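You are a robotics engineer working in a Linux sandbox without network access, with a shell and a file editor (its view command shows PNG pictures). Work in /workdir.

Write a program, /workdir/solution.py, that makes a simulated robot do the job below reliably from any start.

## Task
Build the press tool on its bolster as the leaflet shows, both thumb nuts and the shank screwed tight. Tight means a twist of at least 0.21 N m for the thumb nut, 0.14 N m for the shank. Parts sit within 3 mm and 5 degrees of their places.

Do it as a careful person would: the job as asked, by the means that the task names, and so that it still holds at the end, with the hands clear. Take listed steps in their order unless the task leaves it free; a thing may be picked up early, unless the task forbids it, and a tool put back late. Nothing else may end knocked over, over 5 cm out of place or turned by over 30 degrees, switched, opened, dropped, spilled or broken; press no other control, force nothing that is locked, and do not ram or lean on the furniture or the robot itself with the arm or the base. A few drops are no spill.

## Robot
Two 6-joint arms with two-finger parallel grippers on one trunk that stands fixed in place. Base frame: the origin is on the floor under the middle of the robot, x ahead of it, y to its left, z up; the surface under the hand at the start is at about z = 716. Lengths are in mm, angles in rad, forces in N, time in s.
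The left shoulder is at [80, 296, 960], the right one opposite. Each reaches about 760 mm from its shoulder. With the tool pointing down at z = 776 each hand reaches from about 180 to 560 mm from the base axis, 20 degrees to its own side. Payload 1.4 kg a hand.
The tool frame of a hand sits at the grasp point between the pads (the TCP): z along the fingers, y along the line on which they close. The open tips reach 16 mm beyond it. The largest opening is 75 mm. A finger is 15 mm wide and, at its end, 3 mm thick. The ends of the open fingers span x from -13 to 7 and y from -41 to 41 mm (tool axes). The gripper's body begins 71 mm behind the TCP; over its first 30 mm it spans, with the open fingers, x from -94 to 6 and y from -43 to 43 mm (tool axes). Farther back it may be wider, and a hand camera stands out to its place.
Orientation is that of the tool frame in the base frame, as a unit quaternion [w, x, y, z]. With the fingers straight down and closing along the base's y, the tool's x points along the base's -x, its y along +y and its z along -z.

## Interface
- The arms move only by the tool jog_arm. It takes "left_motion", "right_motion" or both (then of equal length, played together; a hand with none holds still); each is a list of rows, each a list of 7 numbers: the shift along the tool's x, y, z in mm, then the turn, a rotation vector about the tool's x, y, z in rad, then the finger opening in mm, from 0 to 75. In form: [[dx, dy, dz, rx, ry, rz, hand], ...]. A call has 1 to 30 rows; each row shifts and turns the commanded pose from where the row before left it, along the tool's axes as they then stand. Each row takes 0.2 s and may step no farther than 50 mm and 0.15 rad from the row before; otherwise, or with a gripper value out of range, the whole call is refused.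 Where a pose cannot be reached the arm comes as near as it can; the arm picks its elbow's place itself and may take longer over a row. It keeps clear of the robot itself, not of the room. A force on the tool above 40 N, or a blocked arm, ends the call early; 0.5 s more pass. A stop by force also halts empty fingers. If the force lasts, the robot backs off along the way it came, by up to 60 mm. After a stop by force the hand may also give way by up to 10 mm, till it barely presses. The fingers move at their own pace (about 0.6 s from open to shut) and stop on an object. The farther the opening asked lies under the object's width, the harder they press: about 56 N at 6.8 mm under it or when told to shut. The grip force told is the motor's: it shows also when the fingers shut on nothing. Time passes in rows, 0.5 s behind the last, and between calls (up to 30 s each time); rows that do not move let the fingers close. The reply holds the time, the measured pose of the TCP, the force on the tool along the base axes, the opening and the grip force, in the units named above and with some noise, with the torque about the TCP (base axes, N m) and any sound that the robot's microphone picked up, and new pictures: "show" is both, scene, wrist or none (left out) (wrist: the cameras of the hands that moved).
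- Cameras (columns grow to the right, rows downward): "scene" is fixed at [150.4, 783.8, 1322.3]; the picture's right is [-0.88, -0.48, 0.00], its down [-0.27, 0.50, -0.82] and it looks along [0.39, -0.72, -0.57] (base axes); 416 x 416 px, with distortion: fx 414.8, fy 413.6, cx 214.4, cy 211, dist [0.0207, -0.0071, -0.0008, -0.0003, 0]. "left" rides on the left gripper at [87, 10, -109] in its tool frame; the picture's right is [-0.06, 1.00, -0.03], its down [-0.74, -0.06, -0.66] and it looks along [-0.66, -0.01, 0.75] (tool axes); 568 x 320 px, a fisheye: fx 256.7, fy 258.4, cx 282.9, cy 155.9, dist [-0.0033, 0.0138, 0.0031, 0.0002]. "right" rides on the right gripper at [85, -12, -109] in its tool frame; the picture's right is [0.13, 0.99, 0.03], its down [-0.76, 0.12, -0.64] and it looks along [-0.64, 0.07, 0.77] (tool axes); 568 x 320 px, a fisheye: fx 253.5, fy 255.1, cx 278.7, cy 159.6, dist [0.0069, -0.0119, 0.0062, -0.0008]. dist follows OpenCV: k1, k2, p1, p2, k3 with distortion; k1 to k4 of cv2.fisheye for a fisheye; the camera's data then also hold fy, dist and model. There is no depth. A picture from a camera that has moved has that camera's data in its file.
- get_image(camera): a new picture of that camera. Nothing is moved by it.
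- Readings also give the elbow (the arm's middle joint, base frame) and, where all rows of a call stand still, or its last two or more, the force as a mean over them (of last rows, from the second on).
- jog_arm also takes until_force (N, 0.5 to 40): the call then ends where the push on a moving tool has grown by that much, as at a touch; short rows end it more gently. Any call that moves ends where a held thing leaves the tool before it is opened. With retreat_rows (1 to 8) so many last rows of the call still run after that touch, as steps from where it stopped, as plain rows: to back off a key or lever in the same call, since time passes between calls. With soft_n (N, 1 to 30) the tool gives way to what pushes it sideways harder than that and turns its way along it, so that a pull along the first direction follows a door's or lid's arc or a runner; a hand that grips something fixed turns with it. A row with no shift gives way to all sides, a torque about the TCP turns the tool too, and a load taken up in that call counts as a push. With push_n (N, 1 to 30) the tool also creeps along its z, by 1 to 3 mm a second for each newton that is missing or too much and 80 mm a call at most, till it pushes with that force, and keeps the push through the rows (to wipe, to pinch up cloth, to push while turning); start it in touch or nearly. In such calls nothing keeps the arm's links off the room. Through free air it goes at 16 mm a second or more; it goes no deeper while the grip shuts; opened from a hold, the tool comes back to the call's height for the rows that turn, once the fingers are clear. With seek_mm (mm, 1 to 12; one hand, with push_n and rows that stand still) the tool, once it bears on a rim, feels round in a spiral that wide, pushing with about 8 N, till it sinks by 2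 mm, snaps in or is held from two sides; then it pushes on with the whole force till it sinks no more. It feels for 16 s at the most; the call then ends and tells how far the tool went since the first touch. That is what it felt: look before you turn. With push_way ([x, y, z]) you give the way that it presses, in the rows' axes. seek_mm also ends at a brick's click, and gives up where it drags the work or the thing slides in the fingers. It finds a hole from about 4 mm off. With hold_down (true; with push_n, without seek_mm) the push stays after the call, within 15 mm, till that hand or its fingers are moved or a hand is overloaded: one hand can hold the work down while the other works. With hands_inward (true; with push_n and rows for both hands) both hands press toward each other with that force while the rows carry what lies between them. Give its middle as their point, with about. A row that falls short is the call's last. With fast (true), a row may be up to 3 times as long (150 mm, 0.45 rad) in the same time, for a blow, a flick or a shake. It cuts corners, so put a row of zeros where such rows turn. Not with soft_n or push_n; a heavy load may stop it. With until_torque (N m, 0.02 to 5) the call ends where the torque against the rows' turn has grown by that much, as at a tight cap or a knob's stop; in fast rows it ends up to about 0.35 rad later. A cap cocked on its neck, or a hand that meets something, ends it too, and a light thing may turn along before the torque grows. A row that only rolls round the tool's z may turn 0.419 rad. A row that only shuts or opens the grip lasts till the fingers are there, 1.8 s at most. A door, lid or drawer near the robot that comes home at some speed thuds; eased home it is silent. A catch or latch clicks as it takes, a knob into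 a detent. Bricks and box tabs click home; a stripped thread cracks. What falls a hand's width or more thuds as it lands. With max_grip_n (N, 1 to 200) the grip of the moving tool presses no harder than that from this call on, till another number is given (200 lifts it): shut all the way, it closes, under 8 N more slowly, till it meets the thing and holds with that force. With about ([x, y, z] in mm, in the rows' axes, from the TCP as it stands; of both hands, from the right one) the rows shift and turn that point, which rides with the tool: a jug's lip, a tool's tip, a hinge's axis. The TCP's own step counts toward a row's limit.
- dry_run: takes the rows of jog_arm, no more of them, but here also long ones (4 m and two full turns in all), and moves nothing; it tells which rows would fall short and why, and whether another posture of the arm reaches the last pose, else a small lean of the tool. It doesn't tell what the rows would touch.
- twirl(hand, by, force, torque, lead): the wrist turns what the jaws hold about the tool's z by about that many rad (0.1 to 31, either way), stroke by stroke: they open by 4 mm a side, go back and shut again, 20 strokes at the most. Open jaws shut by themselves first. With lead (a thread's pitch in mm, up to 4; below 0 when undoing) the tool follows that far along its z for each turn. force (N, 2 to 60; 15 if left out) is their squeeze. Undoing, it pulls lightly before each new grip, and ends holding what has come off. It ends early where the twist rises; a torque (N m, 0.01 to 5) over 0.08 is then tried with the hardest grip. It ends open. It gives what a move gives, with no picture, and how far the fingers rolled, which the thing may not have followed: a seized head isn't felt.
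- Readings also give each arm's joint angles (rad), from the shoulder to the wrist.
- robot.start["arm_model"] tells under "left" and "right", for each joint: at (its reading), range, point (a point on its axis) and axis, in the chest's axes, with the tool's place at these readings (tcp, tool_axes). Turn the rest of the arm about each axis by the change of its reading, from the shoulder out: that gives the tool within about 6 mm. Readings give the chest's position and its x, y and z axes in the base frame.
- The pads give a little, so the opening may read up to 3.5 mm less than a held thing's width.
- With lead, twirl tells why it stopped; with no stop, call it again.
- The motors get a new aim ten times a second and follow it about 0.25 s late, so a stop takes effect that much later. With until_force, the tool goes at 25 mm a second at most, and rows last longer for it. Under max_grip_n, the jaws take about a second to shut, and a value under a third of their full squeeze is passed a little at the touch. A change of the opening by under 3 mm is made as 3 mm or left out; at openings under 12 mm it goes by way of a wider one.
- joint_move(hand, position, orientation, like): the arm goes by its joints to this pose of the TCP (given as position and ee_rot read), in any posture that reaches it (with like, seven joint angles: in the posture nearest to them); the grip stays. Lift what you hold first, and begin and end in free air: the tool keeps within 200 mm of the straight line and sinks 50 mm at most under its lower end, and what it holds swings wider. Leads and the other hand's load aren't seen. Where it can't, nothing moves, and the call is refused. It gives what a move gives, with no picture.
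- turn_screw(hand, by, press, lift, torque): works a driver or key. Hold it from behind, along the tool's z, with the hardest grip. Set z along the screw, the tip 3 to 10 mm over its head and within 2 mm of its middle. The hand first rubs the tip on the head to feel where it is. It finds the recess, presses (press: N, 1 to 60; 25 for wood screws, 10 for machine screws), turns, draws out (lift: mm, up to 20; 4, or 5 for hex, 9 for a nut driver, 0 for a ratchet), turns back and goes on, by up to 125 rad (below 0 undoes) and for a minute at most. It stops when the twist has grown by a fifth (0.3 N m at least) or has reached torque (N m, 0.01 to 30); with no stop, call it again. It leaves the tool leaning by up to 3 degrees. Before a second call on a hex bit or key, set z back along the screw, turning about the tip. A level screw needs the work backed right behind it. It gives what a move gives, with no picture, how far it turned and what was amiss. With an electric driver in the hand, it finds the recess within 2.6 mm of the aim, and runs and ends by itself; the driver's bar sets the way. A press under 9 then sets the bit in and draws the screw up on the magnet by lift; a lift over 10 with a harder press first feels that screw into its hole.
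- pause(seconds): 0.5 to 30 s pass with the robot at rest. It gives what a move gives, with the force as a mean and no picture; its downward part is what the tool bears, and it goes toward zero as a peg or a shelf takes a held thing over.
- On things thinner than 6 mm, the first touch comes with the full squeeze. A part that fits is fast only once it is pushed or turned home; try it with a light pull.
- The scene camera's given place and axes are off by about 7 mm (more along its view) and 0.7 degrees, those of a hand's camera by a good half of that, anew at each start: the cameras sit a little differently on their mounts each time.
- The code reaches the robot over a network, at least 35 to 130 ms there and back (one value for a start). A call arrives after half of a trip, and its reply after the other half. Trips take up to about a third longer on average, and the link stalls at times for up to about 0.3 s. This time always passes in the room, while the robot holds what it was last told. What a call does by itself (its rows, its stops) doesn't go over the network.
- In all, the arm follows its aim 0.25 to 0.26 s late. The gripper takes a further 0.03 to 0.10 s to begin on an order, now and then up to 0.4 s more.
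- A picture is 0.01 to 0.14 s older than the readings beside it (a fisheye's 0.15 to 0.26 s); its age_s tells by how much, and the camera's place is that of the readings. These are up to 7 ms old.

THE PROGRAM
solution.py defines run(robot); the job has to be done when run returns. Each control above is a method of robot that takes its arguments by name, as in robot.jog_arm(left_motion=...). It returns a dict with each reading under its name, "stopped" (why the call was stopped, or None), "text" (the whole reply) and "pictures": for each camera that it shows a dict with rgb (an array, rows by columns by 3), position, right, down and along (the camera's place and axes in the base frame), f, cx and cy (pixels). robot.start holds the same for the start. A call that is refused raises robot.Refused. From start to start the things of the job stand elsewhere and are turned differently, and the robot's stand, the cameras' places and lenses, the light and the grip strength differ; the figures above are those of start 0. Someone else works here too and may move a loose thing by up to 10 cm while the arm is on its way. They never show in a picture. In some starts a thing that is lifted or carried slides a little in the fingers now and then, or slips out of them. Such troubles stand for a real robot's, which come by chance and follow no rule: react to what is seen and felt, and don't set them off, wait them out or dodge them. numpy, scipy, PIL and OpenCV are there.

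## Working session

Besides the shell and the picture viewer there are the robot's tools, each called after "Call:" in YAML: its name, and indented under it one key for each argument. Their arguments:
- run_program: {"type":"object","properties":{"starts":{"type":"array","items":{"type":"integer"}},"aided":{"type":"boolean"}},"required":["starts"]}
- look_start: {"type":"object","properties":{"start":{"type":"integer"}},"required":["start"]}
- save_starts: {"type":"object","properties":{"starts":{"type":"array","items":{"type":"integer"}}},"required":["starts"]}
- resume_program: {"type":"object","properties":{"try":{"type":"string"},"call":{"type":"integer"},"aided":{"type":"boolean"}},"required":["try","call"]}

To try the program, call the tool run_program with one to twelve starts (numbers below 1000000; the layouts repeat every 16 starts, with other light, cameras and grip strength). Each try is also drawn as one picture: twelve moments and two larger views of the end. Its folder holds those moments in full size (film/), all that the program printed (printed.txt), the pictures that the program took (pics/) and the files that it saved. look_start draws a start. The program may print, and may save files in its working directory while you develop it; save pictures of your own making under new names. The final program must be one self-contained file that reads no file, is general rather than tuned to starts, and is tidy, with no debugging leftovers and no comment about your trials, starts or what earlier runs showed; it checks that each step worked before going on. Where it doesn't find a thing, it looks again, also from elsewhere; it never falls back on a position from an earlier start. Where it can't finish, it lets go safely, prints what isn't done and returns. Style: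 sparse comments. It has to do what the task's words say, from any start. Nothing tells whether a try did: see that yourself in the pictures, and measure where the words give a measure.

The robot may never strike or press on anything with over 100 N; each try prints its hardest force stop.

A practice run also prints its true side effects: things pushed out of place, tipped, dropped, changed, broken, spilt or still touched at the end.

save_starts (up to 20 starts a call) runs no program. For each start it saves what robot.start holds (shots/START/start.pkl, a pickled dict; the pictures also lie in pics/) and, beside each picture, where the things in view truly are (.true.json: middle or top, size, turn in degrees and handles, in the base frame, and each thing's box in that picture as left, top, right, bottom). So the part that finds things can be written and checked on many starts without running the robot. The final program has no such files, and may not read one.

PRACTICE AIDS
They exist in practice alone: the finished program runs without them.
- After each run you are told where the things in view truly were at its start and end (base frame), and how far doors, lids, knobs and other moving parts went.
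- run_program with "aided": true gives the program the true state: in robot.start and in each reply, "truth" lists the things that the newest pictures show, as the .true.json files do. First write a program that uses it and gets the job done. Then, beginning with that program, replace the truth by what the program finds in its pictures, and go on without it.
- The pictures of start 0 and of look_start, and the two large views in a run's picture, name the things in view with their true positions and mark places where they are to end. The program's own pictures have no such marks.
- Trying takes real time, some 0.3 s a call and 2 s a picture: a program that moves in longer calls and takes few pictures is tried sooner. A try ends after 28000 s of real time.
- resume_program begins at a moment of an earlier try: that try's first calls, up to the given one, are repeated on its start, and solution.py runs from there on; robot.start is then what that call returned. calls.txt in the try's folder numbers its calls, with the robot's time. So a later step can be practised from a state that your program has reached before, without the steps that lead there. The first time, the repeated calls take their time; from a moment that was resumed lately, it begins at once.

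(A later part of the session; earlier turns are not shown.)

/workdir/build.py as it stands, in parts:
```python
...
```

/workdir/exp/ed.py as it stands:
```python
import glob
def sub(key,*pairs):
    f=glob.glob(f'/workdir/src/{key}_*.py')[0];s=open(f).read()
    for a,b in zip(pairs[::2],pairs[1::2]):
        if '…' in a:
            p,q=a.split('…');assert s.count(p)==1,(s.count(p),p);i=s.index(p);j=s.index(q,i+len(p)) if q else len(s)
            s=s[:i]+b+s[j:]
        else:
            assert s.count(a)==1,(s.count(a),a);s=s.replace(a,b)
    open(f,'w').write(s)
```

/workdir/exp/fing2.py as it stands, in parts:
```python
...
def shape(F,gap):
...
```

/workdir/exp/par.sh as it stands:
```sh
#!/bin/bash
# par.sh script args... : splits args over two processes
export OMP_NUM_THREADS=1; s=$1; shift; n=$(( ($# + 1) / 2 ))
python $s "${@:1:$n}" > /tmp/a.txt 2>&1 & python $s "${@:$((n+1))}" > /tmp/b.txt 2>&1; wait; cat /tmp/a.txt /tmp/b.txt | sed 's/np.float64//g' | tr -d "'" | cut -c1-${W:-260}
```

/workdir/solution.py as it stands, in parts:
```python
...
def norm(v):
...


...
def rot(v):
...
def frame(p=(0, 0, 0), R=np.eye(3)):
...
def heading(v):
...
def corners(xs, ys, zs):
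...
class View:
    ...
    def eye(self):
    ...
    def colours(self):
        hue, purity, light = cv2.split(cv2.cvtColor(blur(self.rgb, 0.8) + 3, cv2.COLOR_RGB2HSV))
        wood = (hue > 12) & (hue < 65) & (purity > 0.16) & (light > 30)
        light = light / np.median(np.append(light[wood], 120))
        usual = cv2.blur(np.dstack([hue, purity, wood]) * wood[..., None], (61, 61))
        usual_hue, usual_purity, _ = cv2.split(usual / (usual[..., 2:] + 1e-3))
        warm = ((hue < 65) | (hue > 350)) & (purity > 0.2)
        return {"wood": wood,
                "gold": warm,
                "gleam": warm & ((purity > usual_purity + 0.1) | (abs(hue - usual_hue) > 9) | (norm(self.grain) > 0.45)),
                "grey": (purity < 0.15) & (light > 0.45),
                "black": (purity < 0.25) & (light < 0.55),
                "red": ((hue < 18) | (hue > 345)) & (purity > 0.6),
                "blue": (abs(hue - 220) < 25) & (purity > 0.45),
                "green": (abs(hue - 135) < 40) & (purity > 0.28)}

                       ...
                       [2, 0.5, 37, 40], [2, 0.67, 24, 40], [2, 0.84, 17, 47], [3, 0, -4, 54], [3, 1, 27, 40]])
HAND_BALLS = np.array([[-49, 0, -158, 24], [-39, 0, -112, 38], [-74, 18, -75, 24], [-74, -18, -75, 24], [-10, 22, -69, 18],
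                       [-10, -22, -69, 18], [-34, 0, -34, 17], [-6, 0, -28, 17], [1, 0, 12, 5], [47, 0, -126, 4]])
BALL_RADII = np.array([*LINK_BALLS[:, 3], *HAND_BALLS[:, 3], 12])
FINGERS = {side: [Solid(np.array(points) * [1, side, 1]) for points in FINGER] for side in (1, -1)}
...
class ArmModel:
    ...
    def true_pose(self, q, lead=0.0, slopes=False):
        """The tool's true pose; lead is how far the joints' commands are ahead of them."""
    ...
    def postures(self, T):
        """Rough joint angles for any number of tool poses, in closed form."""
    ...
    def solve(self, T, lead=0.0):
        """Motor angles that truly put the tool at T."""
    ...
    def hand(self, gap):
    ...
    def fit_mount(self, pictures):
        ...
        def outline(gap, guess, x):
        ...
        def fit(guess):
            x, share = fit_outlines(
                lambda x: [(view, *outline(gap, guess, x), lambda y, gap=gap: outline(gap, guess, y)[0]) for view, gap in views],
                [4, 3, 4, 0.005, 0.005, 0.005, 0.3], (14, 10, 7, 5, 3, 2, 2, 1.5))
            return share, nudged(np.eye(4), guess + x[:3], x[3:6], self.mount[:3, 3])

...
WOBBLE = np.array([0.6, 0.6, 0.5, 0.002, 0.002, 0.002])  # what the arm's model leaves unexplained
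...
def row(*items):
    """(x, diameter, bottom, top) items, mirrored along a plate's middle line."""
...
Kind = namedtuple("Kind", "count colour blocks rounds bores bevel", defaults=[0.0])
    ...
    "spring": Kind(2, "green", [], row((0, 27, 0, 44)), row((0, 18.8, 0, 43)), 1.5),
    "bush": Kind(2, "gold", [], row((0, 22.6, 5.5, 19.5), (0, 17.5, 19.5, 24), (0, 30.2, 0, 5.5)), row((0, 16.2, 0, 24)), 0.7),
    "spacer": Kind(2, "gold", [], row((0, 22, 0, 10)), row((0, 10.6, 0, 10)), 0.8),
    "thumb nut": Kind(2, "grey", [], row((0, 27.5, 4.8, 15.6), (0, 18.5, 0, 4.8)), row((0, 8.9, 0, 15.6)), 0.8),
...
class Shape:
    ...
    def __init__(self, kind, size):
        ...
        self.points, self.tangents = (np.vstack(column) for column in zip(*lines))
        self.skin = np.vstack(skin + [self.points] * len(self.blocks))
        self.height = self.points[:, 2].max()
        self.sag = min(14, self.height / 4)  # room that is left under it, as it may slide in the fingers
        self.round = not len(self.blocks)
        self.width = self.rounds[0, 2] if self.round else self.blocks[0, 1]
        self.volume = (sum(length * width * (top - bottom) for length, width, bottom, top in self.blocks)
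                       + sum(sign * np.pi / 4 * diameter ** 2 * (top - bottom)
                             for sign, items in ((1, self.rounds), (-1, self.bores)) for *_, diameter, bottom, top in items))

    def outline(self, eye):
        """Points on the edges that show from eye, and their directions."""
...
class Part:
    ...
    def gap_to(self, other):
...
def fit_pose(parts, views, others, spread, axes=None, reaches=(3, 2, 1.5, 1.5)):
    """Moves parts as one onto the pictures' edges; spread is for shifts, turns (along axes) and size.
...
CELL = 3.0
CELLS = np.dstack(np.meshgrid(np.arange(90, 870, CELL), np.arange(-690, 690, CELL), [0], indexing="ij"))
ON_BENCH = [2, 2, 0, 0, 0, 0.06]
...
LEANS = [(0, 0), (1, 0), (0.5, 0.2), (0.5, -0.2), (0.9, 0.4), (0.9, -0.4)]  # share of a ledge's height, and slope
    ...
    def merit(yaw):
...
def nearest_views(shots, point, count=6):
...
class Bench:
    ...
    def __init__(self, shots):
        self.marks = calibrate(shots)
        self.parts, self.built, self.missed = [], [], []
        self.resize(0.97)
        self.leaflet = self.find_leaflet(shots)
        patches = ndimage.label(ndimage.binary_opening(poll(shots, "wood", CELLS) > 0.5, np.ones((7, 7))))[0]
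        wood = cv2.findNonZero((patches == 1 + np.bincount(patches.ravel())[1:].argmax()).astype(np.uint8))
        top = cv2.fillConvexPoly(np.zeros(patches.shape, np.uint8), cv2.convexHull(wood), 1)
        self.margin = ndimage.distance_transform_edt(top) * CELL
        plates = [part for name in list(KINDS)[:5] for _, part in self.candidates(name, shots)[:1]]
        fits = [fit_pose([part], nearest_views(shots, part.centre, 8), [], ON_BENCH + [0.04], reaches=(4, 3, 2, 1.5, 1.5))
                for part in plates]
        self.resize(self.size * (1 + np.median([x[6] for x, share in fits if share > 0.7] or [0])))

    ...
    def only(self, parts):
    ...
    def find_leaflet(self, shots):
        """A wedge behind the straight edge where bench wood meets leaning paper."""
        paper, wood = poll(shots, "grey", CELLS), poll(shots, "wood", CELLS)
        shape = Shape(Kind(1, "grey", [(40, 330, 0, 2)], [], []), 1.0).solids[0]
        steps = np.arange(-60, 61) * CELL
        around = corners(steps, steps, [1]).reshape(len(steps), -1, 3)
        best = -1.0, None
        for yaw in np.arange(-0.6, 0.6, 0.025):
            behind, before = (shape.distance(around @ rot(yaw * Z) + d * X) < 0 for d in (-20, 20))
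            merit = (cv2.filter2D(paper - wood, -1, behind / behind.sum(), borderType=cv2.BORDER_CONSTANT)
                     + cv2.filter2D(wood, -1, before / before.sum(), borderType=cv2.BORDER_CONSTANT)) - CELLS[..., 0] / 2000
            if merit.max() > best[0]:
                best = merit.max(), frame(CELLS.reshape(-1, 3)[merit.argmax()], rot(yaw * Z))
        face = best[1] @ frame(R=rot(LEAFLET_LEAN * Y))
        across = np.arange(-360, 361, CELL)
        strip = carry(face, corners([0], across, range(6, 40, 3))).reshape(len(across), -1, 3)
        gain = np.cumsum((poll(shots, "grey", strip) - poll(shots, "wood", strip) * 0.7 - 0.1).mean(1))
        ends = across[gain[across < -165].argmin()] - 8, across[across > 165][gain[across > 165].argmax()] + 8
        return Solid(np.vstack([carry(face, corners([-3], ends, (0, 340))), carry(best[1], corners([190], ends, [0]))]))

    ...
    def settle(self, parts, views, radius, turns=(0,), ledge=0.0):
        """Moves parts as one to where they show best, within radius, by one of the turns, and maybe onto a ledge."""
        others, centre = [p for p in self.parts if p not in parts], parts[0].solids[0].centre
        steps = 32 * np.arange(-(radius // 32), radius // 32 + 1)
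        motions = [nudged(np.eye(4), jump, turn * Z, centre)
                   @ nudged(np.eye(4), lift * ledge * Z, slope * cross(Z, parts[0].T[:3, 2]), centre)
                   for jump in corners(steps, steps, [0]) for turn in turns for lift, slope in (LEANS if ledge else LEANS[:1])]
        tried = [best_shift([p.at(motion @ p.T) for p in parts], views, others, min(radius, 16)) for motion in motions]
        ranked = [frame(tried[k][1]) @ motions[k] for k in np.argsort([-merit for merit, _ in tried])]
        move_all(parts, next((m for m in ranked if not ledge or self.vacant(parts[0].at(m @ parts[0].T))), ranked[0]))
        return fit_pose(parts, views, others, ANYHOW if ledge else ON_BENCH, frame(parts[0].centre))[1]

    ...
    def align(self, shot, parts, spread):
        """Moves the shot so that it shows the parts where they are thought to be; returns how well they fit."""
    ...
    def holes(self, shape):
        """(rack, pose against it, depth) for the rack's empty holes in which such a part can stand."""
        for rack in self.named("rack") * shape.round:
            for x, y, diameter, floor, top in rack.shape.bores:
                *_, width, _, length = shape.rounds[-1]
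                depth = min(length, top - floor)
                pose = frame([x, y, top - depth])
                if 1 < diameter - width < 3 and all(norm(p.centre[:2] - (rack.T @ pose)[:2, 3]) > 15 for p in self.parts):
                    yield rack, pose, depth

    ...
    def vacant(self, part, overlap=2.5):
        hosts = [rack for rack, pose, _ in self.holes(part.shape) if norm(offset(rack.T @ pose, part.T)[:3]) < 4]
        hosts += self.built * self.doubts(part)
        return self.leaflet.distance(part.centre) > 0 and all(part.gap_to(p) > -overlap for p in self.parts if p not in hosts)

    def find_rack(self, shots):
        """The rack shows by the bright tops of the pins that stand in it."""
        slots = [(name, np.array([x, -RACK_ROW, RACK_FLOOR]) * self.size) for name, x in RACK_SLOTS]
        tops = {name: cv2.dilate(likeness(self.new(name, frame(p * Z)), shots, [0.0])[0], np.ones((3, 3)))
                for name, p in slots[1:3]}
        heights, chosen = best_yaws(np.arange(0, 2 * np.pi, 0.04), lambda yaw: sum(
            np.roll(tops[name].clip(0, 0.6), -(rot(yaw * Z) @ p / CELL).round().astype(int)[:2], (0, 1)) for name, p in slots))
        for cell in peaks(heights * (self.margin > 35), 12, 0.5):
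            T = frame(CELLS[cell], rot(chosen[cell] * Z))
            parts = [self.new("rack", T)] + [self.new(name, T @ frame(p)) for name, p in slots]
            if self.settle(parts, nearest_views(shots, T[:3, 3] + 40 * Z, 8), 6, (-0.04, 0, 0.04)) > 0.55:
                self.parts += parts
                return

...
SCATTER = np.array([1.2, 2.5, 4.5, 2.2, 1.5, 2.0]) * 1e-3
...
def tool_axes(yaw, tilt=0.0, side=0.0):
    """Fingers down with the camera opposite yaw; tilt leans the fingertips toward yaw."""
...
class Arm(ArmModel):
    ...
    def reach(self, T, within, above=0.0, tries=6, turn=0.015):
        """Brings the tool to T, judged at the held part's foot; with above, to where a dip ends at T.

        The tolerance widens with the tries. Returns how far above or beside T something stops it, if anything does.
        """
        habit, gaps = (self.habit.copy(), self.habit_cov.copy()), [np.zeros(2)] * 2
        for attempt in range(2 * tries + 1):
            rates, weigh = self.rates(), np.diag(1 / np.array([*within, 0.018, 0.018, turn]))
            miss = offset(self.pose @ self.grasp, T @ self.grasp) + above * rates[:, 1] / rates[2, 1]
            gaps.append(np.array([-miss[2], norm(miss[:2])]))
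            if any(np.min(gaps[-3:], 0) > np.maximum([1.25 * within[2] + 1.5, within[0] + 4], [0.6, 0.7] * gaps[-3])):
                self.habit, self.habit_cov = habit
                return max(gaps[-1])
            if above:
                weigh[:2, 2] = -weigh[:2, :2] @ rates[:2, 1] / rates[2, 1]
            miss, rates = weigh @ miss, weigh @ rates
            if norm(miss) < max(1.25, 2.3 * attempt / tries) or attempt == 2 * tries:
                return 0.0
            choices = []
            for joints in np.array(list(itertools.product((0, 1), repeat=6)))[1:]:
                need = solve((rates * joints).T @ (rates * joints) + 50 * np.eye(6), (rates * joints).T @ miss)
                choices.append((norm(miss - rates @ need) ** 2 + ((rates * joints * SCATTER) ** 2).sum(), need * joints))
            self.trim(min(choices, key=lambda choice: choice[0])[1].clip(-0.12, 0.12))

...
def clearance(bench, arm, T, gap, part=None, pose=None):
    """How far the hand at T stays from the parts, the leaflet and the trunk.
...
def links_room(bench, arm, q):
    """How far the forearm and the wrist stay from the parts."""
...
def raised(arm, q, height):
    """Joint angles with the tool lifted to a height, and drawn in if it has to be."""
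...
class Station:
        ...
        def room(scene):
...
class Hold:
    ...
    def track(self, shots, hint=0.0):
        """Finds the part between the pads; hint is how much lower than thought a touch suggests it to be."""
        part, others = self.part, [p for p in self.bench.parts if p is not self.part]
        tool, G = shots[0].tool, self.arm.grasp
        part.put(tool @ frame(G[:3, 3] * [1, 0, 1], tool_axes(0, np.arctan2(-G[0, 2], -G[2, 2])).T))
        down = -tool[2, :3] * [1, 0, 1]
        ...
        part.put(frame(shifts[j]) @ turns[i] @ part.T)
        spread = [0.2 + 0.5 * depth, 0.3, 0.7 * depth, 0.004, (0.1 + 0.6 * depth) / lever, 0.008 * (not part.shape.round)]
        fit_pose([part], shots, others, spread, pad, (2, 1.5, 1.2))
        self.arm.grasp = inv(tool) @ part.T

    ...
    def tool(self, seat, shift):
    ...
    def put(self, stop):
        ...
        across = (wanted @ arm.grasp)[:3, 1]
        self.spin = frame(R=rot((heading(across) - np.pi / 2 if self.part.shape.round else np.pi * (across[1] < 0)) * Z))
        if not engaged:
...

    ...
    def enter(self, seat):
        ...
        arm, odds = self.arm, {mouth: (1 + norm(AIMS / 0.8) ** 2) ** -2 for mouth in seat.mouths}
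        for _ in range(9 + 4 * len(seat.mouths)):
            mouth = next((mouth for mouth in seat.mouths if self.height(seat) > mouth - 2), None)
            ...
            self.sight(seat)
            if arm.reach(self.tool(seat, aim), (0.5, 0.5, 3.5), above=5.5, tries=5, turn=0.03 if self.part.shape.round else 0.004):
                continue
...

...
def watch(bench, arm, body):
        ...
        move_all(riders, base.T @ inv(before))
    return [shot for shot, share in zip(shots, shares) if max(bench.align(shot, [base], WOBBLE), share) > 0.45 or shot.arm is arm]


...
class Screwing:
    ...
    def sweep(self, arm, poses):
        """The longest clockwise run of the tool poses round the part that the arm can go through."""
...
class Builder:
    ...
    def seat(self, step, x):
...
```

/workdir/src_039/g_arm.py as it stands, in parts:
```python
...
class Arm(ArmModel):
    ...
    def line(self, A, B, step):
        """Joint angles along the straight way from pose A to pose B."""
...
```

```bash
cd /workdir && cat src/h_plan.py src/j_screw.py
```

```text
# ---------------------------------------------------------------- planning

PAD = np.array([-1.5, 0, TIP - 7])
TIPS = np.array(FINGER[0][:4])
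TRUNK_MIDDLE, TRUNK_HALF, SHOULDER_POST = 100 * Z, np.array([148, 423, 28]), np.array([43, 290])
PITCHES = np.radians(np.arange(-174, 181, 6))
GRASP_AXES = np.array([[tool_axes(turn, pitch) for turn in np.arange(24) * np.pi / 12] for pitch in PITCHES])
FLIP = rot(np.pi * Y)


def trunk_room(arm, q):
    """How far an arm stays outside the berth that the robot gives its own body."""
    balls = arm.balls(q)
    post = np.column_stack([norm((balls - arm.base)[:, :2]), balls[:, 2]]) - SHOULDER_POST
    gaps = np.minimum(norm((abs(balls - TRUNK_MIDDLE) - TRUNK_HALF).clip(0)), norm(post.clip(0)))
    return (gaps - BALL_RADII)[len(LINK_BALLS):].min() - arm.berths["body"]


def apart(arm, q, other_q):
    """How far an arm stays outside the berth that the robot gives the other."""
    gaps = norm(arm.balls(q)[:, None] - arm.partner.balls(other_q)) - BALL_RADII - BALL_RADII[:, None]
    return gaps.min() - arm.berths["other arm"]


def clearance(bench, arm, T, gap, part=None, pose=None):
    """How far the hand at T stays from the parts, the leaflet and the trunk.

    The fingers may go down to the bench and onto the given part, which is taken to be at pose.
    """
    near = [p.skin for p in bench.parts if p is not part and norm(p.centre - T[:3, 3]) < 330]
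    points = carry(inv(T), np.vstack(near + [-1e3 * Z]))
    own = points[:0] if part is None else carry(inv(T) @ pose, part.shape.skin)
    room = trunk_room(arm, arm.postures(T))
    for k, solid in enumerate(arm.hand(gap) + arm.camera):
        spare = 0 if k in (0, 3) else 3
        close = points if k in (0, 1, 3, 4) else np.vstack([points, own])
        close = close[norm(close - solid.centre) < solid.radius + 30]
        outer = carry(T, solid.points)
        room = min(room, solid.distance(close).min(initial=30) - spare, outer[:, 2].min() - spare if spare else 30,
                   bench.leaflet.distance(outer).min() - 3)
    return room


def links_room(bench, arm, q):
    """How far the forearm and the wrist stay from the parts."""
    points = np.vstack([p.skin for p in bench.parts] + [-1e3 * Z])
    return (norm(arm.balls(q)[:, None] - points).min(1) - BALL_RADII)[:len(LINK_BALLS)].min()


def travel_room(bench, arm, q):
    """How far the hand and what it holds stay from everything around."""
    T = arm.true_pose(q)
    rooms = [carry(T, TIP * Z)[2], clearance(bench, arm, T, max(arm.gap, arm.opening), arm.held, T @ arm.grasp)]
    if arm.held:
        held = arm.held.at(nudged(T @ arm.grasp, -arm.held.shape.sag * Z))
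        rooms += [held.skin[:, 2].min(), bench.leaflet.distance(held.skin).min()]
        rooms += [held.gap_to(p) for p in bench.parts if p is not arm.held]
    return min(rooms)


def raised(arm, q, height):
    """Joint angles with the tool lifted to a height, and drawn in if it has to be."""
    T = arm.true_pose(q)
    inward = unit((arm.base - T[:3, 3]) * [1, 1, 0])
    for back in range(0, 150, 5):
        up = q + arm.postures(nudged(T, max(0, height - T[2, 3]) * Z + back * inward)) - arm.postures(T)
        if up[2] > min(q[2], 0.6) - 0.01:
            break
    return up.clip(arm.limits[0] + 0.04, arm.limits[1] - 0.04)


def route(bench, arm, goal):
    """The lowest free way to the goal's joint angles: up, across, slowing, and down."""
    low, high = sorted([arm.pose[2, 3], arm.true_pose(goal)[2, 3]])
    allowance = 16 - min(0, apart(arm, arm.q, arm.partner.q))
    best = 3, None
    for level in np.arange(low, high + 190, 20):
        up, down = ([raised(arm, q, z) for z in np.arange(level, arm.true_pose(q)[2, 3] + 1, -25)] + [q] for q in (arm.q, goal))
        length = abs((down[0] - up[0]) * [500, 330, 330, 200, 200, 130]).max() + 1
        across = np.linspace(up[0], down[0], int(length / 16) + 2)
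        room = allowance + min(apart(arm, q, arm.partner.q) for q in [*up, *across[::2], *down])
        for q in across[::-1]:
            room = min(room, travel_room(bench, arm, q)) if room > best[0] else room
        if room > best[0]:
            slowing = [down[0] + (up[0] - down[0]) * left / length for left in (26, 8) if length > 2 * left]
            best = room + 0.5, up[-2::-1] + up[:-1][:1] + slowing + down
            note("  route", level - low, level - high, room)
        if room > 20:
            break
    if best[1] is None:
        raise Trouble("there is no free way")
    return best[1]


def lookout(bench, arm, part, work):
    """A tool pose from which an arm sees, from the side, the part that the other holds; work lists that one's postures."""
    worker, hand, foot = arm.partner, arm.partner.pose, part.T[:3, 3] - part.shape.sag * Z
    solids = [s.at(hand) for s in worker.hand(worker.gap) + worker.camera]
    solids += [s for p in bench.parts if p is not part and norm(p.centre - foot) < 300 for s in p.solids]
    marks = np.vstack([part.skin[part.shape.skin[:, 2] < 15] - down * Z for down in (0, 12 + part.shape.sag)])
    costs, poses = [], []
    for turn, slope in itertools.product(np.linspace(-1.2, 1.2, 17), (0.35, 0.5, 0.7)):
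        bearing = heading(foot - arm.base) + turn
        way = rot(bearing * Z) @ rot(slope * Y) @ X
        hidden = np.any([solid.hides(foot - 220 * way, marks) for solid in solids], 0).mean()
        for distance, aside, tilt in itertools.product((175, 200, 230, 270, 330), (-0.7, -0.5, 0.5, 0.7), (0.8, 1.05)):
            R = tool_axes(bearing + aside, tilt - slope)
            poses.append(frame(foot - distance * way - R @ arm.mount[:3, 3], R))
            costs.append(distance / 100 + 4 * hidden - 2.5 * min(abs(way @ hand[:3, 1]), 0.75) + abs(aside) + 0.3 * abs(turn))
    postures = arm.postures(np.array(poses))
    for berth, k in itertools.product((8, 0), np.argsort(costs)):
        if (arm.leeway(postures[k]) > 0.12 and min(apart(arm, postures[k], q) for q in work) > berth
                and poses[k][2, 3] > 45 and clearance(bench, arm, poses[k], 0) > 20
                and min(apart(arm, q, worker.q) for q in np.linspace(arm.q, postures[k], 12)[1:]) > 0):
            note("  lookout", berth, costs[k], min(costs), poses[k][:3, 3], (poses[k] @ arm.mount)[:3, 3] - foot)
            return poses[k]


class Seat:
    """A pose for a part, on the bench or on a body of other parts.

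    mouths are the heights above it at which the part has to find an opening;
    from the height slack it slides home by itself; force is the most that it is pushed with;
    stir tells that it has to shove loose plates into line on its way.
    """

    def __init__(self, pose, body=(), mouths=(), slack=0.0, force=4.0, stir=False, cost=0.0):
        self.pose, self.body, self.mouths, self.slack = pose, body, mouths, slack
        self.force, self.stir, self.cost, self.homings = force, stir, cost, 0

    @property
    def T(self):
        return self.body[0].T @ self.pose if self.body else self.pose

    def holds(self, part):
        """Whether the part is home; the more often it was pressed there, the less a picture counts against that."""
        miss = inv(self.T) @ part.T
        return norm(miss[:2, 3]) < 4 and -12 < miss[2, 3] < np.clip(1.6 + self.homings, 2.6, 4.6) and miss[2, 2] > 0.99


def pinches(axes, spots):
    """Tool poses with these axes that have the pads at the spots, or as low as the bench allows."""
    poses = np.tile(np.eye(4), (*axes.shape[:2], 1, 1))
    poses[..., :3, :3], poses[..., :3, 3] = axes, spots - axes @ PAD
    poses[..., 2, 3] = np.maximum(poses[..., 2, 3], 1.3 - (axes[..., 2, :] @ TIPS.T).min(-1))
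    return poses


def square_grasps(shape, T):
    """Tool poses for a part at T, by the hand's pitch against the part and its turn about the part's axis."""
    bottom, top = shape.rounds[0, 3:] if shape.round else shape.blocks[0, 2:]
    axes = GRASP_AXES if shape.round and abs(T[2, 2]) > 0.8 else GRASP_AXES[:, ::12]
    end = np.where(np.cos(PITCHES) > -0.01, 1, -1)[:, None]
    overhang = (end[..., None] * axes[..., 2, :] @ (PAD - TIPS).T).max(-1)
    flanged = shape.rounds[:, 2].max(initial=0) > shape.width
    depth = np.minimum(min(0.42 * (top - bottom), 30), top - bottom - (4 if flanged else 1.5) - overhang)
    return pinches(T[:3, :3] @ axes, carry(T, (np.where(end > 0, top, bottom) - end * depth)[..., None] * Z))


def rough_grasps(shape, T):
    """Tool poses that take a plate or a lying part aslant or by its ends: only good for moving it on the bench."""
    yaws = heading(T[:3, 2 * shape.round]) + np.array((-0.55, -0.3, 0.3, 0.55) + (1.2, 1.57, 1.94) * shape.round)
    axes = np.array([[tool_axes(yaw + turn, tilt) for turn in (0, np.pi)] for yaw in yaws for tilt in np.linspace(-0.9, 0.9, 13)])
    middle = carry(T, (shape.height if shape.round else shape.blocks[0, 3]) / 2 * Z)
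    return pinches(axes.reshape(-1, 2 - shape.round, 3, 3), middle)


def span(shape, tool):
    """How wide a part is between the fingers of a tool that has this pose against it."""
    points = carry(inv(tool), shape.skin)
    between = FINGERS[1][0].distance(points * [1, 0, 1]) < 1
    return 2 * abs(points[between, 1]).max(initial=shape.width / 2)


Stop = namedtuple("Stop", "arm part seat square tool opening lift")


class Station:
    """What it costs each arm to hold a part at a seat, for each of the square or the rough grasps."""

    def __init__(self, bench, arms, part, seat, square=True):
        self.bench, self.arms, self.part, self.seat, self.square = bench, arms, part, seat, square
        self.poses = (square_grasps if square else rough_grasps)(part.shape, seat.T)
        tilt = np.arccos(-self.poses[..., 2, 2].clip(-1, 1))
        costs = []
        for arm in arms:
            q = arm.postures(self.poses)
            lifted = arm.postures(frame(max(28, 14 + part.shape.sag + max(seat.mouths, default=0)) * Z) @ self.poses)
            leeway = np.minimum(arm.leeway(q), arm.leeway(lifted))
            eyes = (self.poses @ arm.mount)[..., :3, 3]
            mouth = carry(seat.T, (max(seat.mouths, default=0) + 2) * Z)
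            blind = np.any([solid.hides(mouth, eyes) for p in seat.body for solid in p.solids], 0)
            cost = (0.5 * tilt + (1 + 2 * bool(seat.mouths)) * tilt ** 2 + 1.5 * blind
                    + 3 * (0.3 - leeway).clip(0) + 1.5 * (1.25 - q[..., 2]).clip(0)
                    + 0.05 * abs(q[..., 5]) + 0.5 * (-self.poses[..., 2, 0]).clip(None, 0) ** 2)
            low = (self.poses[..., 2, :3] @ np.vstack([s.points for s in arm.housing + arm.camera]).T).min(-1)
            costs.append(np.where((leeway > 0.06) & (low + self.poses[..., 2, 3] > 4), cost + seat.cost, np.inf))
        self.by_turn = np.array(costs)
        self.costs = self.by_turn.min(-1)
        self.checked = {}

    def check(self, k, grasp):
        """Settles the cost for one arm and grasp, with the room that the hand has."""
        arm, part, best, choice = self.arms[k], self.part, np.inf, None
        for turn in np.argsort(self.by_turn[k, grasp]):
            tool = inv(self.seat.T) @ self.poses[grasp, turn]
            width = span(part.shape, tool)
            for opening, lift in itertools.product(np.minimum([width + 16, width + 9], 75), {0, self.seat.slack}):
                cost = self.by_turn[k, grasp, turn] + 0.043 * (width + 16 - opening) + 0.6 * (lift > 0)
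                if cost < best and opening > width + 6:
                    T = nudged(self.seat.T, lift * Z)
                    room = min(clearance(self.bench, arm, T @ tool, gap, part, T) for gap in (opening, width))
                    cost += 0.12 * max(0, 8 - room) + 0.6 * max(0, 3 - room) if room > 1 else np.inf
                    if cost < best:
                        best, choice = cost, Stop(arm, part, self.seat, self.square, tool, opening, lift)
        self.costs[k, grasp], self.checked[k, grasp] = best, choice

    def as_held(self):
        """If a hand has the part already, leaves only the grasp that it has."""
        for k, arm in enumerate(self.arms):
            if arm.held is self.part:
                use = k, abs(wrap(PITCHES - np.arctan2(-arm.grasp[0, 2], -arm.grasp[2, 2]))).argmin()
                self.costs[:] = np.inf
                self.costs[use], self.checked[use] = 0.0, None
        return self


def cheapest_way(stations, sources, limit=40.0):
    """The first two stops on the best way from one of the first stations to the last, if there is one."""
    while True:
        costs = np.array([station.costs.ravel() for station in stations])
        legs = costs[:, None] + costs + 2.0
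        total, before, _ = dijkstra(legs.min(-1), indices=range(sources), min_only=True, return_predecessors=True)
        if total[-1] > limit:
            return []
        way, grasps = [len(stations) - 1], stations[0].costs.shape[1]
        while way[0] >= sources:
            way.insert(0, before[way[0]])
        uses = [(stations[n], divmod(legs[a, b].argmin(), grasps)) for a, b in zip(way, way[1:]) for n in (a, b)]
        if all(use in station.checked for station, use in uses):
            note("  way", total[-1], [(s.seat.T[:3, 3].round(), u[0], round(np.degrees(PITCHES[u[1]])) if s.square else "r%d" % u[1], round(s.costs[u], 2)) for s, u in uses])
            return [station.checked[use] for station, use in uses[:2]]
        for station, use in uses:
            if use not in station.checked:
                station.check(*use)


def relays(bench, part):
    """Seats where a part can wait for another grip: free patches of bench, a hole in the rack, or its top."""
    taken = (bench.margin < 45) | (bench.leaflet.distance(CELLS) < 40) | (CELLS[..., 0] < 190)
    for solid in (solid for other in bench.parts if other is not part for solid in other.solids):
        hull = cv2.convexHull(((solid.points - CELLS[0, 0]) / CELL)[:, [1, 0]].round().astype(np.int32))
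        taken = cv2.fillConvexPoly(taken.astype(np.uint8), hull, 1) > 0
    free = (ndimage.distance_transform_edt(~taken) * CELL).clip(0, 45)
    shape, seats = part.shape, []
    for rest in shape.rests[:1 + (shape.round and part.T[2, 2] < 0.8)]:
        on_end = shape.round and rest[2, 2] > 0.8
        wobbly = on_end and shape.height > 3 * shape.rounds[:, 2].min()
        for yaw in np.arange(0, 0.1 if on_end else np.pi * (1 + shape.round), np.pi / 6):
            T = frame(R=rot(yaw * Z)) @ rest
            footprint = np.zeros((71, 71), np.uint8)
            footprint[tuple((carry(T, shape.skin)[:, :2] / CELL + 35).round().astype(int).T)] = 1
            room = cv2.erode(free.astype(np.float32), footprint)
            for y in (-260, -110, 0, 110, 260):
                cell = np.unravel_index(np.argmax(room - 0.15 * norm(CELLS - [330, y, 0]) - 99 * (room < 14)), room.shape)
                if room[cell] >= 14:
                    seats.append(Seat(frame(CELLS[cell]) @ T, cost=0.5 * wobbly + 0.01 * (45 - room[cell])))
    for rack in bench.named("rack") * (not shape.round):
        if all(rack.gap_to(p) > 3 for p in bench.parts if p not in (rack, part)):
            seats += [Seat(frame(rack.shape.height * Z, rot(k * np.pi / 8 * Z)), [rack], cost=0.5) for k in range(8)]
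    return seats + [Seat(pose, [rack], [depth]) for rack, pose, depth in bench.holes(shape)]


def plan(bench, arms, part, goal, starts=None):
    """Where to take a part, and where to put it next, on its way to the goal."""
    station = partial(Station, bench, arms, part)
    sources, last = [station(seat).as_held() for seat in starts or [Seat(part.T)]], station(goal)
    if len(part.solids) == 1 and part.T[2, 2] < 0.8 and not any(arm.held for arm in arms):
        sources += [station(Seat(source.seat.T @ frame(part.shape.height * Z, FLIP))) for source in sources]
    return (cheapest_way(sources + [last], len(sources), 6.0)
            or cheapest_way(sources + [station(seat) for seat in relays(bench, part)] + [last], len(sources)))


def plan_aside(bench, arms, part, square=True):
    """Where to take a part, and where to leave it handy."""
    seats = [seat for seat in relays(bench, part) if square or abs(seat.T[2, 2] - part.T[2, 2]) < 0.5]
    stations = [Station(bench, arms, part, seat, square) for seat in seats + [Seat(part.T)]]
    stations[-1].as_held()
    return seats and cheapest_way(stations, len(seats))[::-1]


Drag = namedtuple("Drag", "arm part tool shift")


def plan_drag(bench, arms, arm, part, goal):
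    """How shut fingers, laid flat on a far part, can draw it within reach; or a move that first clears their way."""
    def blockers(T):
        def room(scene):
            return min(min(clearance(scene, arm, pose, 0), links_room(scene, arm, q)) for pose, q in zip(poses, postures))

        poses = np.array([nudged(T, share * shift + lift * Z) for share in np.linspace(0, 1, 4) for lift in (0, 20)])
        postures = arm.postures(poses)
        if arm.leeway(postures).min() > 0.06 and room(bench.only(fixed)) > 1:
            return [p for p in others if p not in fixed and min(room(bench.only([p])), 8) < min(room(bench.only([])), 8)]

    out, others = (part.centre - arm.base) * [1, 1, 0], [p for p in bench.parts if p is not part]
    fixed, ends = bench.built + bench.named("rack"), []
    for swerve in (0, -0.3, 0.3):
        for length in np.arange(16, norm(out) - 560, 8):
            end = part.at(nudged(part.T, -length * rot(swerve * Z) @ unit(out)))
            if min(map(end.gap_to, others)) < 16:
                break
            ends.append(Seat(end.T, cost=abs(swerve) + 0.01 * length))
    stops = ends and plan(bench.only(fixed + [part]), arms, part, goal, ends)
    if stops:
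        shift = part.at(stops[0].seat.T).centre - part.centre
        rim = max(part.skin, key=lambda point: point @ (3 * Z - unit(shift)))
        rim = part.centre * [1, 1, 0] + (rim - part.centre) @ unit(shift) * unit(shift) + rim[2] * Z
        axes = [tool_axes(heading(out), tilt) @ rot(roll * Z) for tilt in np.arange(0.7, 1.35, 0.02) for roll in (-1.5, 1.5)]
        poses = [frame(rim + 4 * Z - (TIP - 4) * R[:, 2], R) for R in axes]
        ways = [(T, blockers(T)) for T in poses]
        note("  drags", shift, [None if b is None else len(b) for _, b in ways])
        for T, blocking in sorted((way for way in ways if way[1] is not None), key=lambda way: len(way[1]))[:1]:
            return plan_aside(bench, arms, blocking[0]) if blocking else Drag(arm, part, inv(part.T) @ T, shift)


def next_moves(bench, arms, part, goal):
    """Moves that get a part nearer to its goal, the best first; a neighbour may have to make way."""
    neighbours = sorted((p for p in bench.parts if p is not part and bench.loose(p)), key=part.gap_to)
    for other in neighbours:
        if other.lying and part.gap_to(other) < 1.5:
            yield plan_aside(bench, arms, other) or plan_aside(bench, arms, other, square=False)
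    yield plan(bench, arms, part, goal)
    for other in [part] + [p for p in neighbours if part.gap_to(p) < 60]:
        yield plan_aside(bench, arms, other)
        if other.lying or not other.shape.round:
            yield plan_aside(bench, arms, other, square=False)
    for arm in sorted(arms, key=lambda arm: norm(part.centre - arm.base)):
        yield plan_drag(bench, arms, arm, part, goal)


# ---------------------------------------------------------------- screwing

class Screwing:
    """Turns a part on the thread that it stands on, in strokes of the hand about the part's axis."""

    def __init__(self, bench, arms, part, start, thread):
        self.bench, self.part, self.thread = bench, part, thread
        self.length, self.opening = thread.length * bench.size, part.shape.width + 12
        self.seat = Seat(start.pose @ frame(-self.length * Z), start.body, [self.length + max(start.mouths)])
        self.height = (part.T - self.seat.T)[2, 3]
        sweeps = [(self.sweep(arm, poses), arm, pitch) for arm in arms
                  for pitch, poses in zip(PITCHES, square_grasps(part.shape, self.seat.T)) if 0.15 < pitch < 0.9]
        self.tools, self.arm, _ = max(sweeps, key=lambda sweep: len(sweep[0]) - 12 * sweep[2] - 99 * (len(sweep[0]) < 3))
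        note("SWEEP", len(self.tools), self.arm.side, _)
        if len(self.tools) < 3:
            raise Failure(f"no hand can turn the {part.name}")

    def sweep(self, arm, poses):
        """The longest clockwise run of the tool poses round the part that the arm can go through."""
        free = [arm.leeway(q) > 0.25 and abs(q[5]) < 1.6 and arm.leeway(arm.postures(nudged(T, 50 * Z))) > 0
                and clearance(self.bench, arm, T, self.opening, self.part, self.seat.T) > 1
                for q, T in zip(arm.postures(poses), poses)]
        runs = [list(run) for ok, run in itertools.groupby(range(23, -25, -1), free.__getitem__) if ok]
        return inv(self.seat.T) @ poses[max(runs, key=len, default=[])]

    def pose(self, tool, above=0.0):
        return nudged(self.seat.T, (max(self.height, 0) + above) * Z) @ tool

    def measure(self):
        self.height = height_left(self.bench, self.arm, self.part, self.seat, 0.12)

    def approach(self):
        arm, first = self.arm, self.tools[0]
        make_room(self.bench, arm)
        arm.opening = self.opening
        travel(self.bench, arm, self.pose(first, 40))
        self.measure()
        arm.reach(self.pose(first, 35), (2.5, 2.5, 5), tries=3, turn=0.1)
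        arm.follow(arm.line(self.pose(first, 35), self.pose(first, 2), 6))

    def run_down(self, goal):
        """Screws the part on until it stands that high above its seat, or sits on it."""
        advance, squeeze = self.thread.pitch * self.bench.size * (len(self.tools) - 1) / 24, 12
        self.approach()
        while self.height > goal + advance / 2:
            before, count = self.height, int(min(self.height - goal, 2.7) / advance + 0.5)
            for _ in range(count):
                self.stroke(self.tools, squeeze, 3.0 * (self.height > self.length - 2))
                self.height -= advance
            self.part.put(nudged(self.seat.T, (before + self.height) / 2 * Z))
            self.measure()
            if before - self.height < 0.3 * count * advance:
                if self.height < 2:
                    break
                if squeeze > 30:
                    raise Trouble(f"the {self.part.name} does not take the thread")
                squeeze += 8
                self.stroke(self.tools[::-1], squeeze, 3.0)
        withdraw(self.arm, 40)

    def path(self, tools):
        """Opens the hand and brings it to the first of these poses; returns the joint angles for all."""
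        path = [self.arm.solve(self.pose(tool)) for tool in tools]
        nearest = norm(np.array(path) - self.arm.q).argmin()
        if nearest or self.arm.opening == 0:
            self.arm.opening = self.opening
            self.arm.follow(path[:max(nearest, 1)][::-1], wait=1, fast=True)
            self.arm.sync()
        self.arm.reach(self.pose(tools[0]), (3, 3, 2), tries=3, turn=0.15)
        return path

    def let_go(self):
        arm, gap = self.arm, self.arm.gap
        arm.load = 0.0
        arm.ease()
        self.path(self.tools)
        if gap < self.part.shape.width - 4:
            raise Trouble(f"the fingers missed the {self.part.name}")

    def stroke(self, tools, squeeze, push):
        """One turn of the hand with a light grip, which slips once the part is home."""
        arm, path = self.arm, self.path(tools)
        arm.opening, arm.load = 0, -push
        arm.follow(path[1:], wait=1, fast=True, max_grip_n=squeeze)
        note("STROKE", true_of(arm, self.part), self.height, (path[-1] - arm.q) * 1e3, arm.twist, arm.gap, DEV.last[arm.side + "_finger_force"])
        self.let_go()

    def twists(self, tools, opening):
        """Turns the hand in small steps and tells the twist that it feels after each."""
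        path = self.path(tools)
        self.arm.grip(opening)
        for a, b in zip(path, path[1:]):
            for q in np.linspace(a, b, 4)[1:]:
                self.arm.follow([q])
                yield self.arm.twist

    def tighten(self):
        """Turns with the full grip until the twist is well over the one asked, against that of an empty turn."""
        skip, asked = max(0, len(self.tools) - 5) // 2, self.thread.twist
        self.tools = self.tools[skip:skip + 5]
        self.approach()
        idle, reached = ndimage.median_filter(list(self.twists(self.tools, self.opening)), 3, mode="mirror"), 0.0
        note("IDLE", (idle * 100).round())
        for _ in range(14):
            felt, before = [0.0, 0.0], reached
            for twist, friction in zip(self.twists(self.tools, 0), idle):
                felt.append(twist - friction)
                reached = max(np.mean(felt[-3:]), np.mean(felt[-2:]) - 0.04, felt[-1] - 0.15)
                if reached > asked + 0.13:
                    break
            note("TIGHT", self.part.name, true_of(self.arm, self.part), (np.array(felt[2:]) * 100).round(), self.arm.gap, DEV.last[self.arm.side + "_finger_force"])
            self.let_go()
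            if reached > asked + 0.13 or asked + 0.05 < reached < before + 0.03:
                withdraw(self.arm, 40)
                return
        raise Trouble(f"the {self.part.name} does not get tight")
```

```bash
cd /workdir/exp && cat > e89.py <<'EOF'
from ed import sub
sub('b', '''"gleam": warm & ((purity > usual_purity + 0.1) | (abs(hue - usual_hue) > 9) | (norm(self.grain) > 0.45)),''',
 '''"gleam": warm & ((purity > usual_purity + 0.1) | (abs(hue - usual_hue) > 9)
                                 | (norm(self.grain) > 0.45)),''')
sub('c', '''HAND_BALLS = np.array([[-49, 0, -158, 24], [-39, 0, -112, 38], [-74, 18, -75, 24], [-74, -18, -75, 24], [-10, 22, -69, 18],
                       [-10, -22, -69, 18], [-34, 0, -34, 17], [-6, 0, -28, 17], [1, 0, 12, 5], [47, 0, -126, 4]])''',
'''HAND_BALLS = np.array([[-49, 0, -158, 24], [-39, 0, -112, 38], [-74, 18, -75, 24], [-74, -18, -75, 24],
                       [-10, 22, -69, 18], [-10, -22, -69, 18], [-34, 0, -34, 17], [-6, 0, -28, 17],
                       [1, 0, 12, 5], [47, 0, -126, 4]])''',
'''                lambda x: [(view, *outline(gap, guess, x), lambda y, gap=gap: outline(gap, guess, y)[0]) for view, gap in views],''',
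'''                lambda x: [(view, *outline(gap, guess, x), lambda y, gap=gap: outline(gap, guess, y)[0])
                           for view, gap in views],''')
sub('e', '''    "bush": Kind(2, "gold", [], row((0, 22.6, 5.5, 19.5), (0, 17.5, 19.5, 24), (0, 30.2, 0, 5.5)), row((0, 16.2, 0, 24)), 0.7),''',
'''    "bush": Kind(2, "gold", [], row((0, 22.6, 5.5, 19.5), (0, 17.5, 19.5, 24), (0, 30.2, 0, 5.5)),
                 row((0, 16.2, 0, 24)), 0.7),''',
'''                             for sign, items in ((1, self.rounds), (-1, self.bores)) for *_, diameter, bottom, top in items))''',
'''                             for sign, items in ((1, self.rounds), (-1, self.bores))
                             for *_, diameter, bottom, top in items))''')
sub('f', '''        fits = [fit_pose([part], nearest_views(shots, part.centre, 8), [], ON_BENCH + [0.04], reaches=(4, 3, 2, 1.5, 1.5))
                for part in plates]''',
'''        fits = [fit_pose([part], nearest_views(shots, part.centre, 8), [], ON_BENCH + [0.04],
                         reaches=(4, 3, 2, 1.5, 1.5)) for part in plates]''',
'''                     + cv2.filter2D(wood, -1, before / before.sum(), borderType=cv2.BORDER_CONSTANT)) - CELLS[..., 0] / 2000''',
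'''                     + cv2.filter2D(wood, -1, before / before.sum(), borderType=cv2.BORDER_CONSTANT)
                     - CELLS[..., 0] / 2000)''',
'''                   for jump in corners(steps, steps, [0]) for turn in turns for lift, slope in (LEANS if ledge else LEANS[:1])]''',
'''                   for jump in corners(steps, steps, [0]) for turn in turns
                   for lift, slope in (LEANS if ledge else LEANS[:1])]''',
'''                if 1 < diameter - width < 3 and all(norm(p.centre[:2] - (rack.T @ pose)[:2, 3]) > 15 for p in self.parts):''',
'''                spot = (rack.T @ pose)[:2, 3]
                if 1 < diameter - width < 3 and all(norm(p.centre[:2] - spot) > 15 for p in self.parts):''',
'''        return self.leaflet.distance(part.centre) > 0 and all(part.gap_to(p) > -overlap for p in self.parts if p not in hosts)''',
'''        return (self.leaflet.distance(part.centre) > 0
                and all(part.gap_to(p) > -overlap for p in self.parts if p not in hosts))''',
'''            np.roll(tops[name].clip(0, 0.6), -(rot(yaw * Z) @ p / CELL).round().astype(int)[:2], (0, 1)) for name, p in slots))''',
'''            np.roll(tops[name].clip(0, 0.6), -(rot(yaw * Z) @ p / CELL).round().astype(int)[:2], (0, 1))
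            for name, p in slots))''')
sub('g', '''                need = solve((rates * joints).T @ (rates * joints) + 50 * np.eye(6), (rates * joints).T @ miss)
                choices.append((norm(miss - rates @ need) ** 2 + ((rates * joints * SCATTER) ** 2).sum(), need * joints))''',
'''                used = rates * joints
                need = solve(used.T @ used + 50 * np.eye(6), used.T @ miss)
                choices.append((norm(miss - rates @ need) ** 2 + ((used * SCATTER) ** 2).sum(), need * joints))''')
sub('h', '''        up, down = ([raised(arm, q, z) for z in np.arange(level, arm.true_pose(q)[2, 3] + 1, -25)] + [q] for q in (arm.q, goal))''',
'''        up, down = ([raised(arm, q, z) for z in np.arange(level, arm.true_pose(q)[2, 3] + 1, -25)] + [q]
                    for q in (arm.q, goal))''',
'''"""A tool pose from which an arm sees, from the side, the part that the other holds; work lists that one's postures."""''',
'''"""A tool pose from which an arm gets a side view of the part in the other hand, clear of that one's work."""''',
'''            costs.append(distance / 100 + 4 * hidden - 2.5 * min(abs(way @ hand[:3, 1]), 0.75) + abs(aside) + 0.3 * abs(turn))''',
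'''            costs.append(distance / 100 + 4 * hidden - 2.5 * sideways + abs(aside) + 0.3 * abs(turn))''',
'''        for distance, aside, tilt in itertools.product((175''', '''        sideways = min(abs(way @ hand[:3, 1]), 0.75)
        for distance, aside, tilt in itertools.product((175''',
'''    axes = np.array([[tool_axes(yaw + turn, tilt) for turn in (0, np.pi)] for yaw in yaws for tilt in np.linspace(-0.9, 0.9, 13)])''',
'''    axes = np.array([[tool_axes(yaw + turn, tilt) for turn in (0, np.pi)]
                     for yaw in yaws for tilt in np.linspace(-0.9, 0.9, 13)])''',
'''                cell = np.unravel_index(np.argmax(room - 0.15 * norm(CELLS - [330, y, 0]) - 99 * (room < 14)), room.shape)''',
'''                merit = room - 0.15 * norm(CELLS - [330, y, 0]) - 99 * (room < 14)
                cell = np.unravel_index(merit.argmax(), merit.shape)''',
'''            return min(min(clearance(scene, arm, pose, 0), links_room(scene, arm, q)) for pose, q in zip(poses, postures))''',
'''            return min(min(clearance(scene, arm, pose, 0), links_room(scene, arm, q), 8)
                       for pose, q in zip(poses, postures))''',
'''if p not in fixed and min(room(bench.only([p])), 8) < min(room(bench.only([])), 8)]''',
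'''if p not in fixed and room(bench.only([p])) < room(bench.only([]))]''',
'''        axes = [tool_axes(heading(out), tilt) @ rot(roll * Z) for tilt in np.arange(0.7, 1.35, 0.02) for roll in (-1.5, 1.5)]''',
'''        axes = [tool_axes(heading(out), tilt) @ rot(roll * Z)
                for tilt in np.arange(0.7, 1.35, 0.02) for roll in (-1.5, 1.5)]''')
sub('i', '''        spread = [0.2 + 0.5 * depth, 0.3, 0.7 * depth, 0.004, (0.1 + 0.6 * depth) / lever, 0.008 * (not part.shape.round)]''',
'''        spread = [0.2 + 0.5 * depth, 0.3, 0.7 * depth,
                  0.004, (0.1 + 0.6 * depth) / lever, 0.008 * (not part.shape.round)]''',
'''        self.spin = frame(R=rot((heading(across) - np.pi / 2 if self.part.shape.round else np.pi * (across[1] < 0)) * Z))''',
'''        yaw = heading(across) - np.pi / 2 if self.part.shape.round else np.pi * (across[1] < 0)
        self.spin = frame(R=rot(yaw * Z))''',
'''            if arm.reach(self.tool(seat, aim), (0.5, 0.5, 3.5), above=5.5, tries=5, turn=0.03 if self.part.shape.round else 0.004):''',
'''            if arm.reach(self.tool(seat, aim), (0.5, 0.5, 3.5), above=5.5, tries=5, turn=turn):''',
'''        for _ in range(9 + 4 * len(seat.mouths)):''', '''        turn = 0.03 if self.part.shape.round else 0.004
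        for _ in range(9 + 4 * len(seat.mouths)):''',
'''    return [shot for shot, share in zip(shots, shares) if max(bench.align(shot, [base], WOBBLE), share) > 0.45 or shot.arm is arm]''',
'''    return [shot for shot, share in zip(shots, shares)
            if max(bench.align(shot, [base], WOBBLE), share) > 0.45 or shot.arm is arm]''')
sub('j', '''        self.tools, self.arm, _ = max(sweeps, key=lambda sweep: len(sweep[0]) - 12 * sweep[2] - 99 * (len(sweep[0]) < 3))''',
'''        merits = [len(tools) - 12 * pitch - 99 * (len(tools) < 3) for tools, _, pitch in sweeps]
        self.tools, self.arm, _ = sweeps[np.argmax(merits)]''')
EOF
python e89.py && cd .. && python build.py final && awk 'length > 120 {print FNR": "$0}' solution.py; python exp/lint.py; python build.py; cd exp; export OMP_NUM_THREADS=1; timeout 500 ./par.sh t20.py 242 244 2>&1 | tail -30
```

```text
2429 lines 125025 bytes
1905:             path = arm.line(self.tool(seat, height * Z), self.tool(seat, max(goal - 2, height - (8 if force else 20)) * Z), 2.5)
find_leaflet 1014 {'self'}
survey_poses 2230 {'self'}
attrs set()
globals set()
methods ['fit']
undefined set()
2581 lines 132717 bytes
2 31 dow:R54(6.8) dow:L42(4.9) die:L48(8.8) spa:R48^(6.2) spa:pil!L36>pil!L30>DRAG[-47.  11.   0.][--------000000000000----------------------------------------------]>L48^(22.6) str:R0>L48(7.3) spr:DRAG[-128.    9.    0.][--------------------------------------
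4 13 thi:L0>R-6(5.3) thi:L36(5.2) [9r18] [9r18] sha:L96>R-42(8.3) [9r18]
```

```bash
cd /workdir/exp && cat > e90.py <<'EOF'
from ed import sub
sub('i', '''            path = arm.line(self.tool(seat, height * Z), self.tool(seat, max(goal - 2, height - (8 if force else 20)) * Z), 2.5)
            way = np.tanh((path[-1] - arm.solve(self.tool(seat, height * Z))) / 0.003)''',
'''            start, end = (self.tool(seat, z * Z) for z in (height, max(goal - 2, height - (8 if force else 20))))
            path = arm.line(start, end, 2.5)
            way = np.tanh((path[-1] - arm.solve(start)) / 0.003)''')
EOF
python e90.py && cd .. && python build.py; du -sh runs; df -h . | tail -1
```

```text
2582 lines 132725 bytes
21G	runs
/dev/vda        252G   24G   59G  29% /
```

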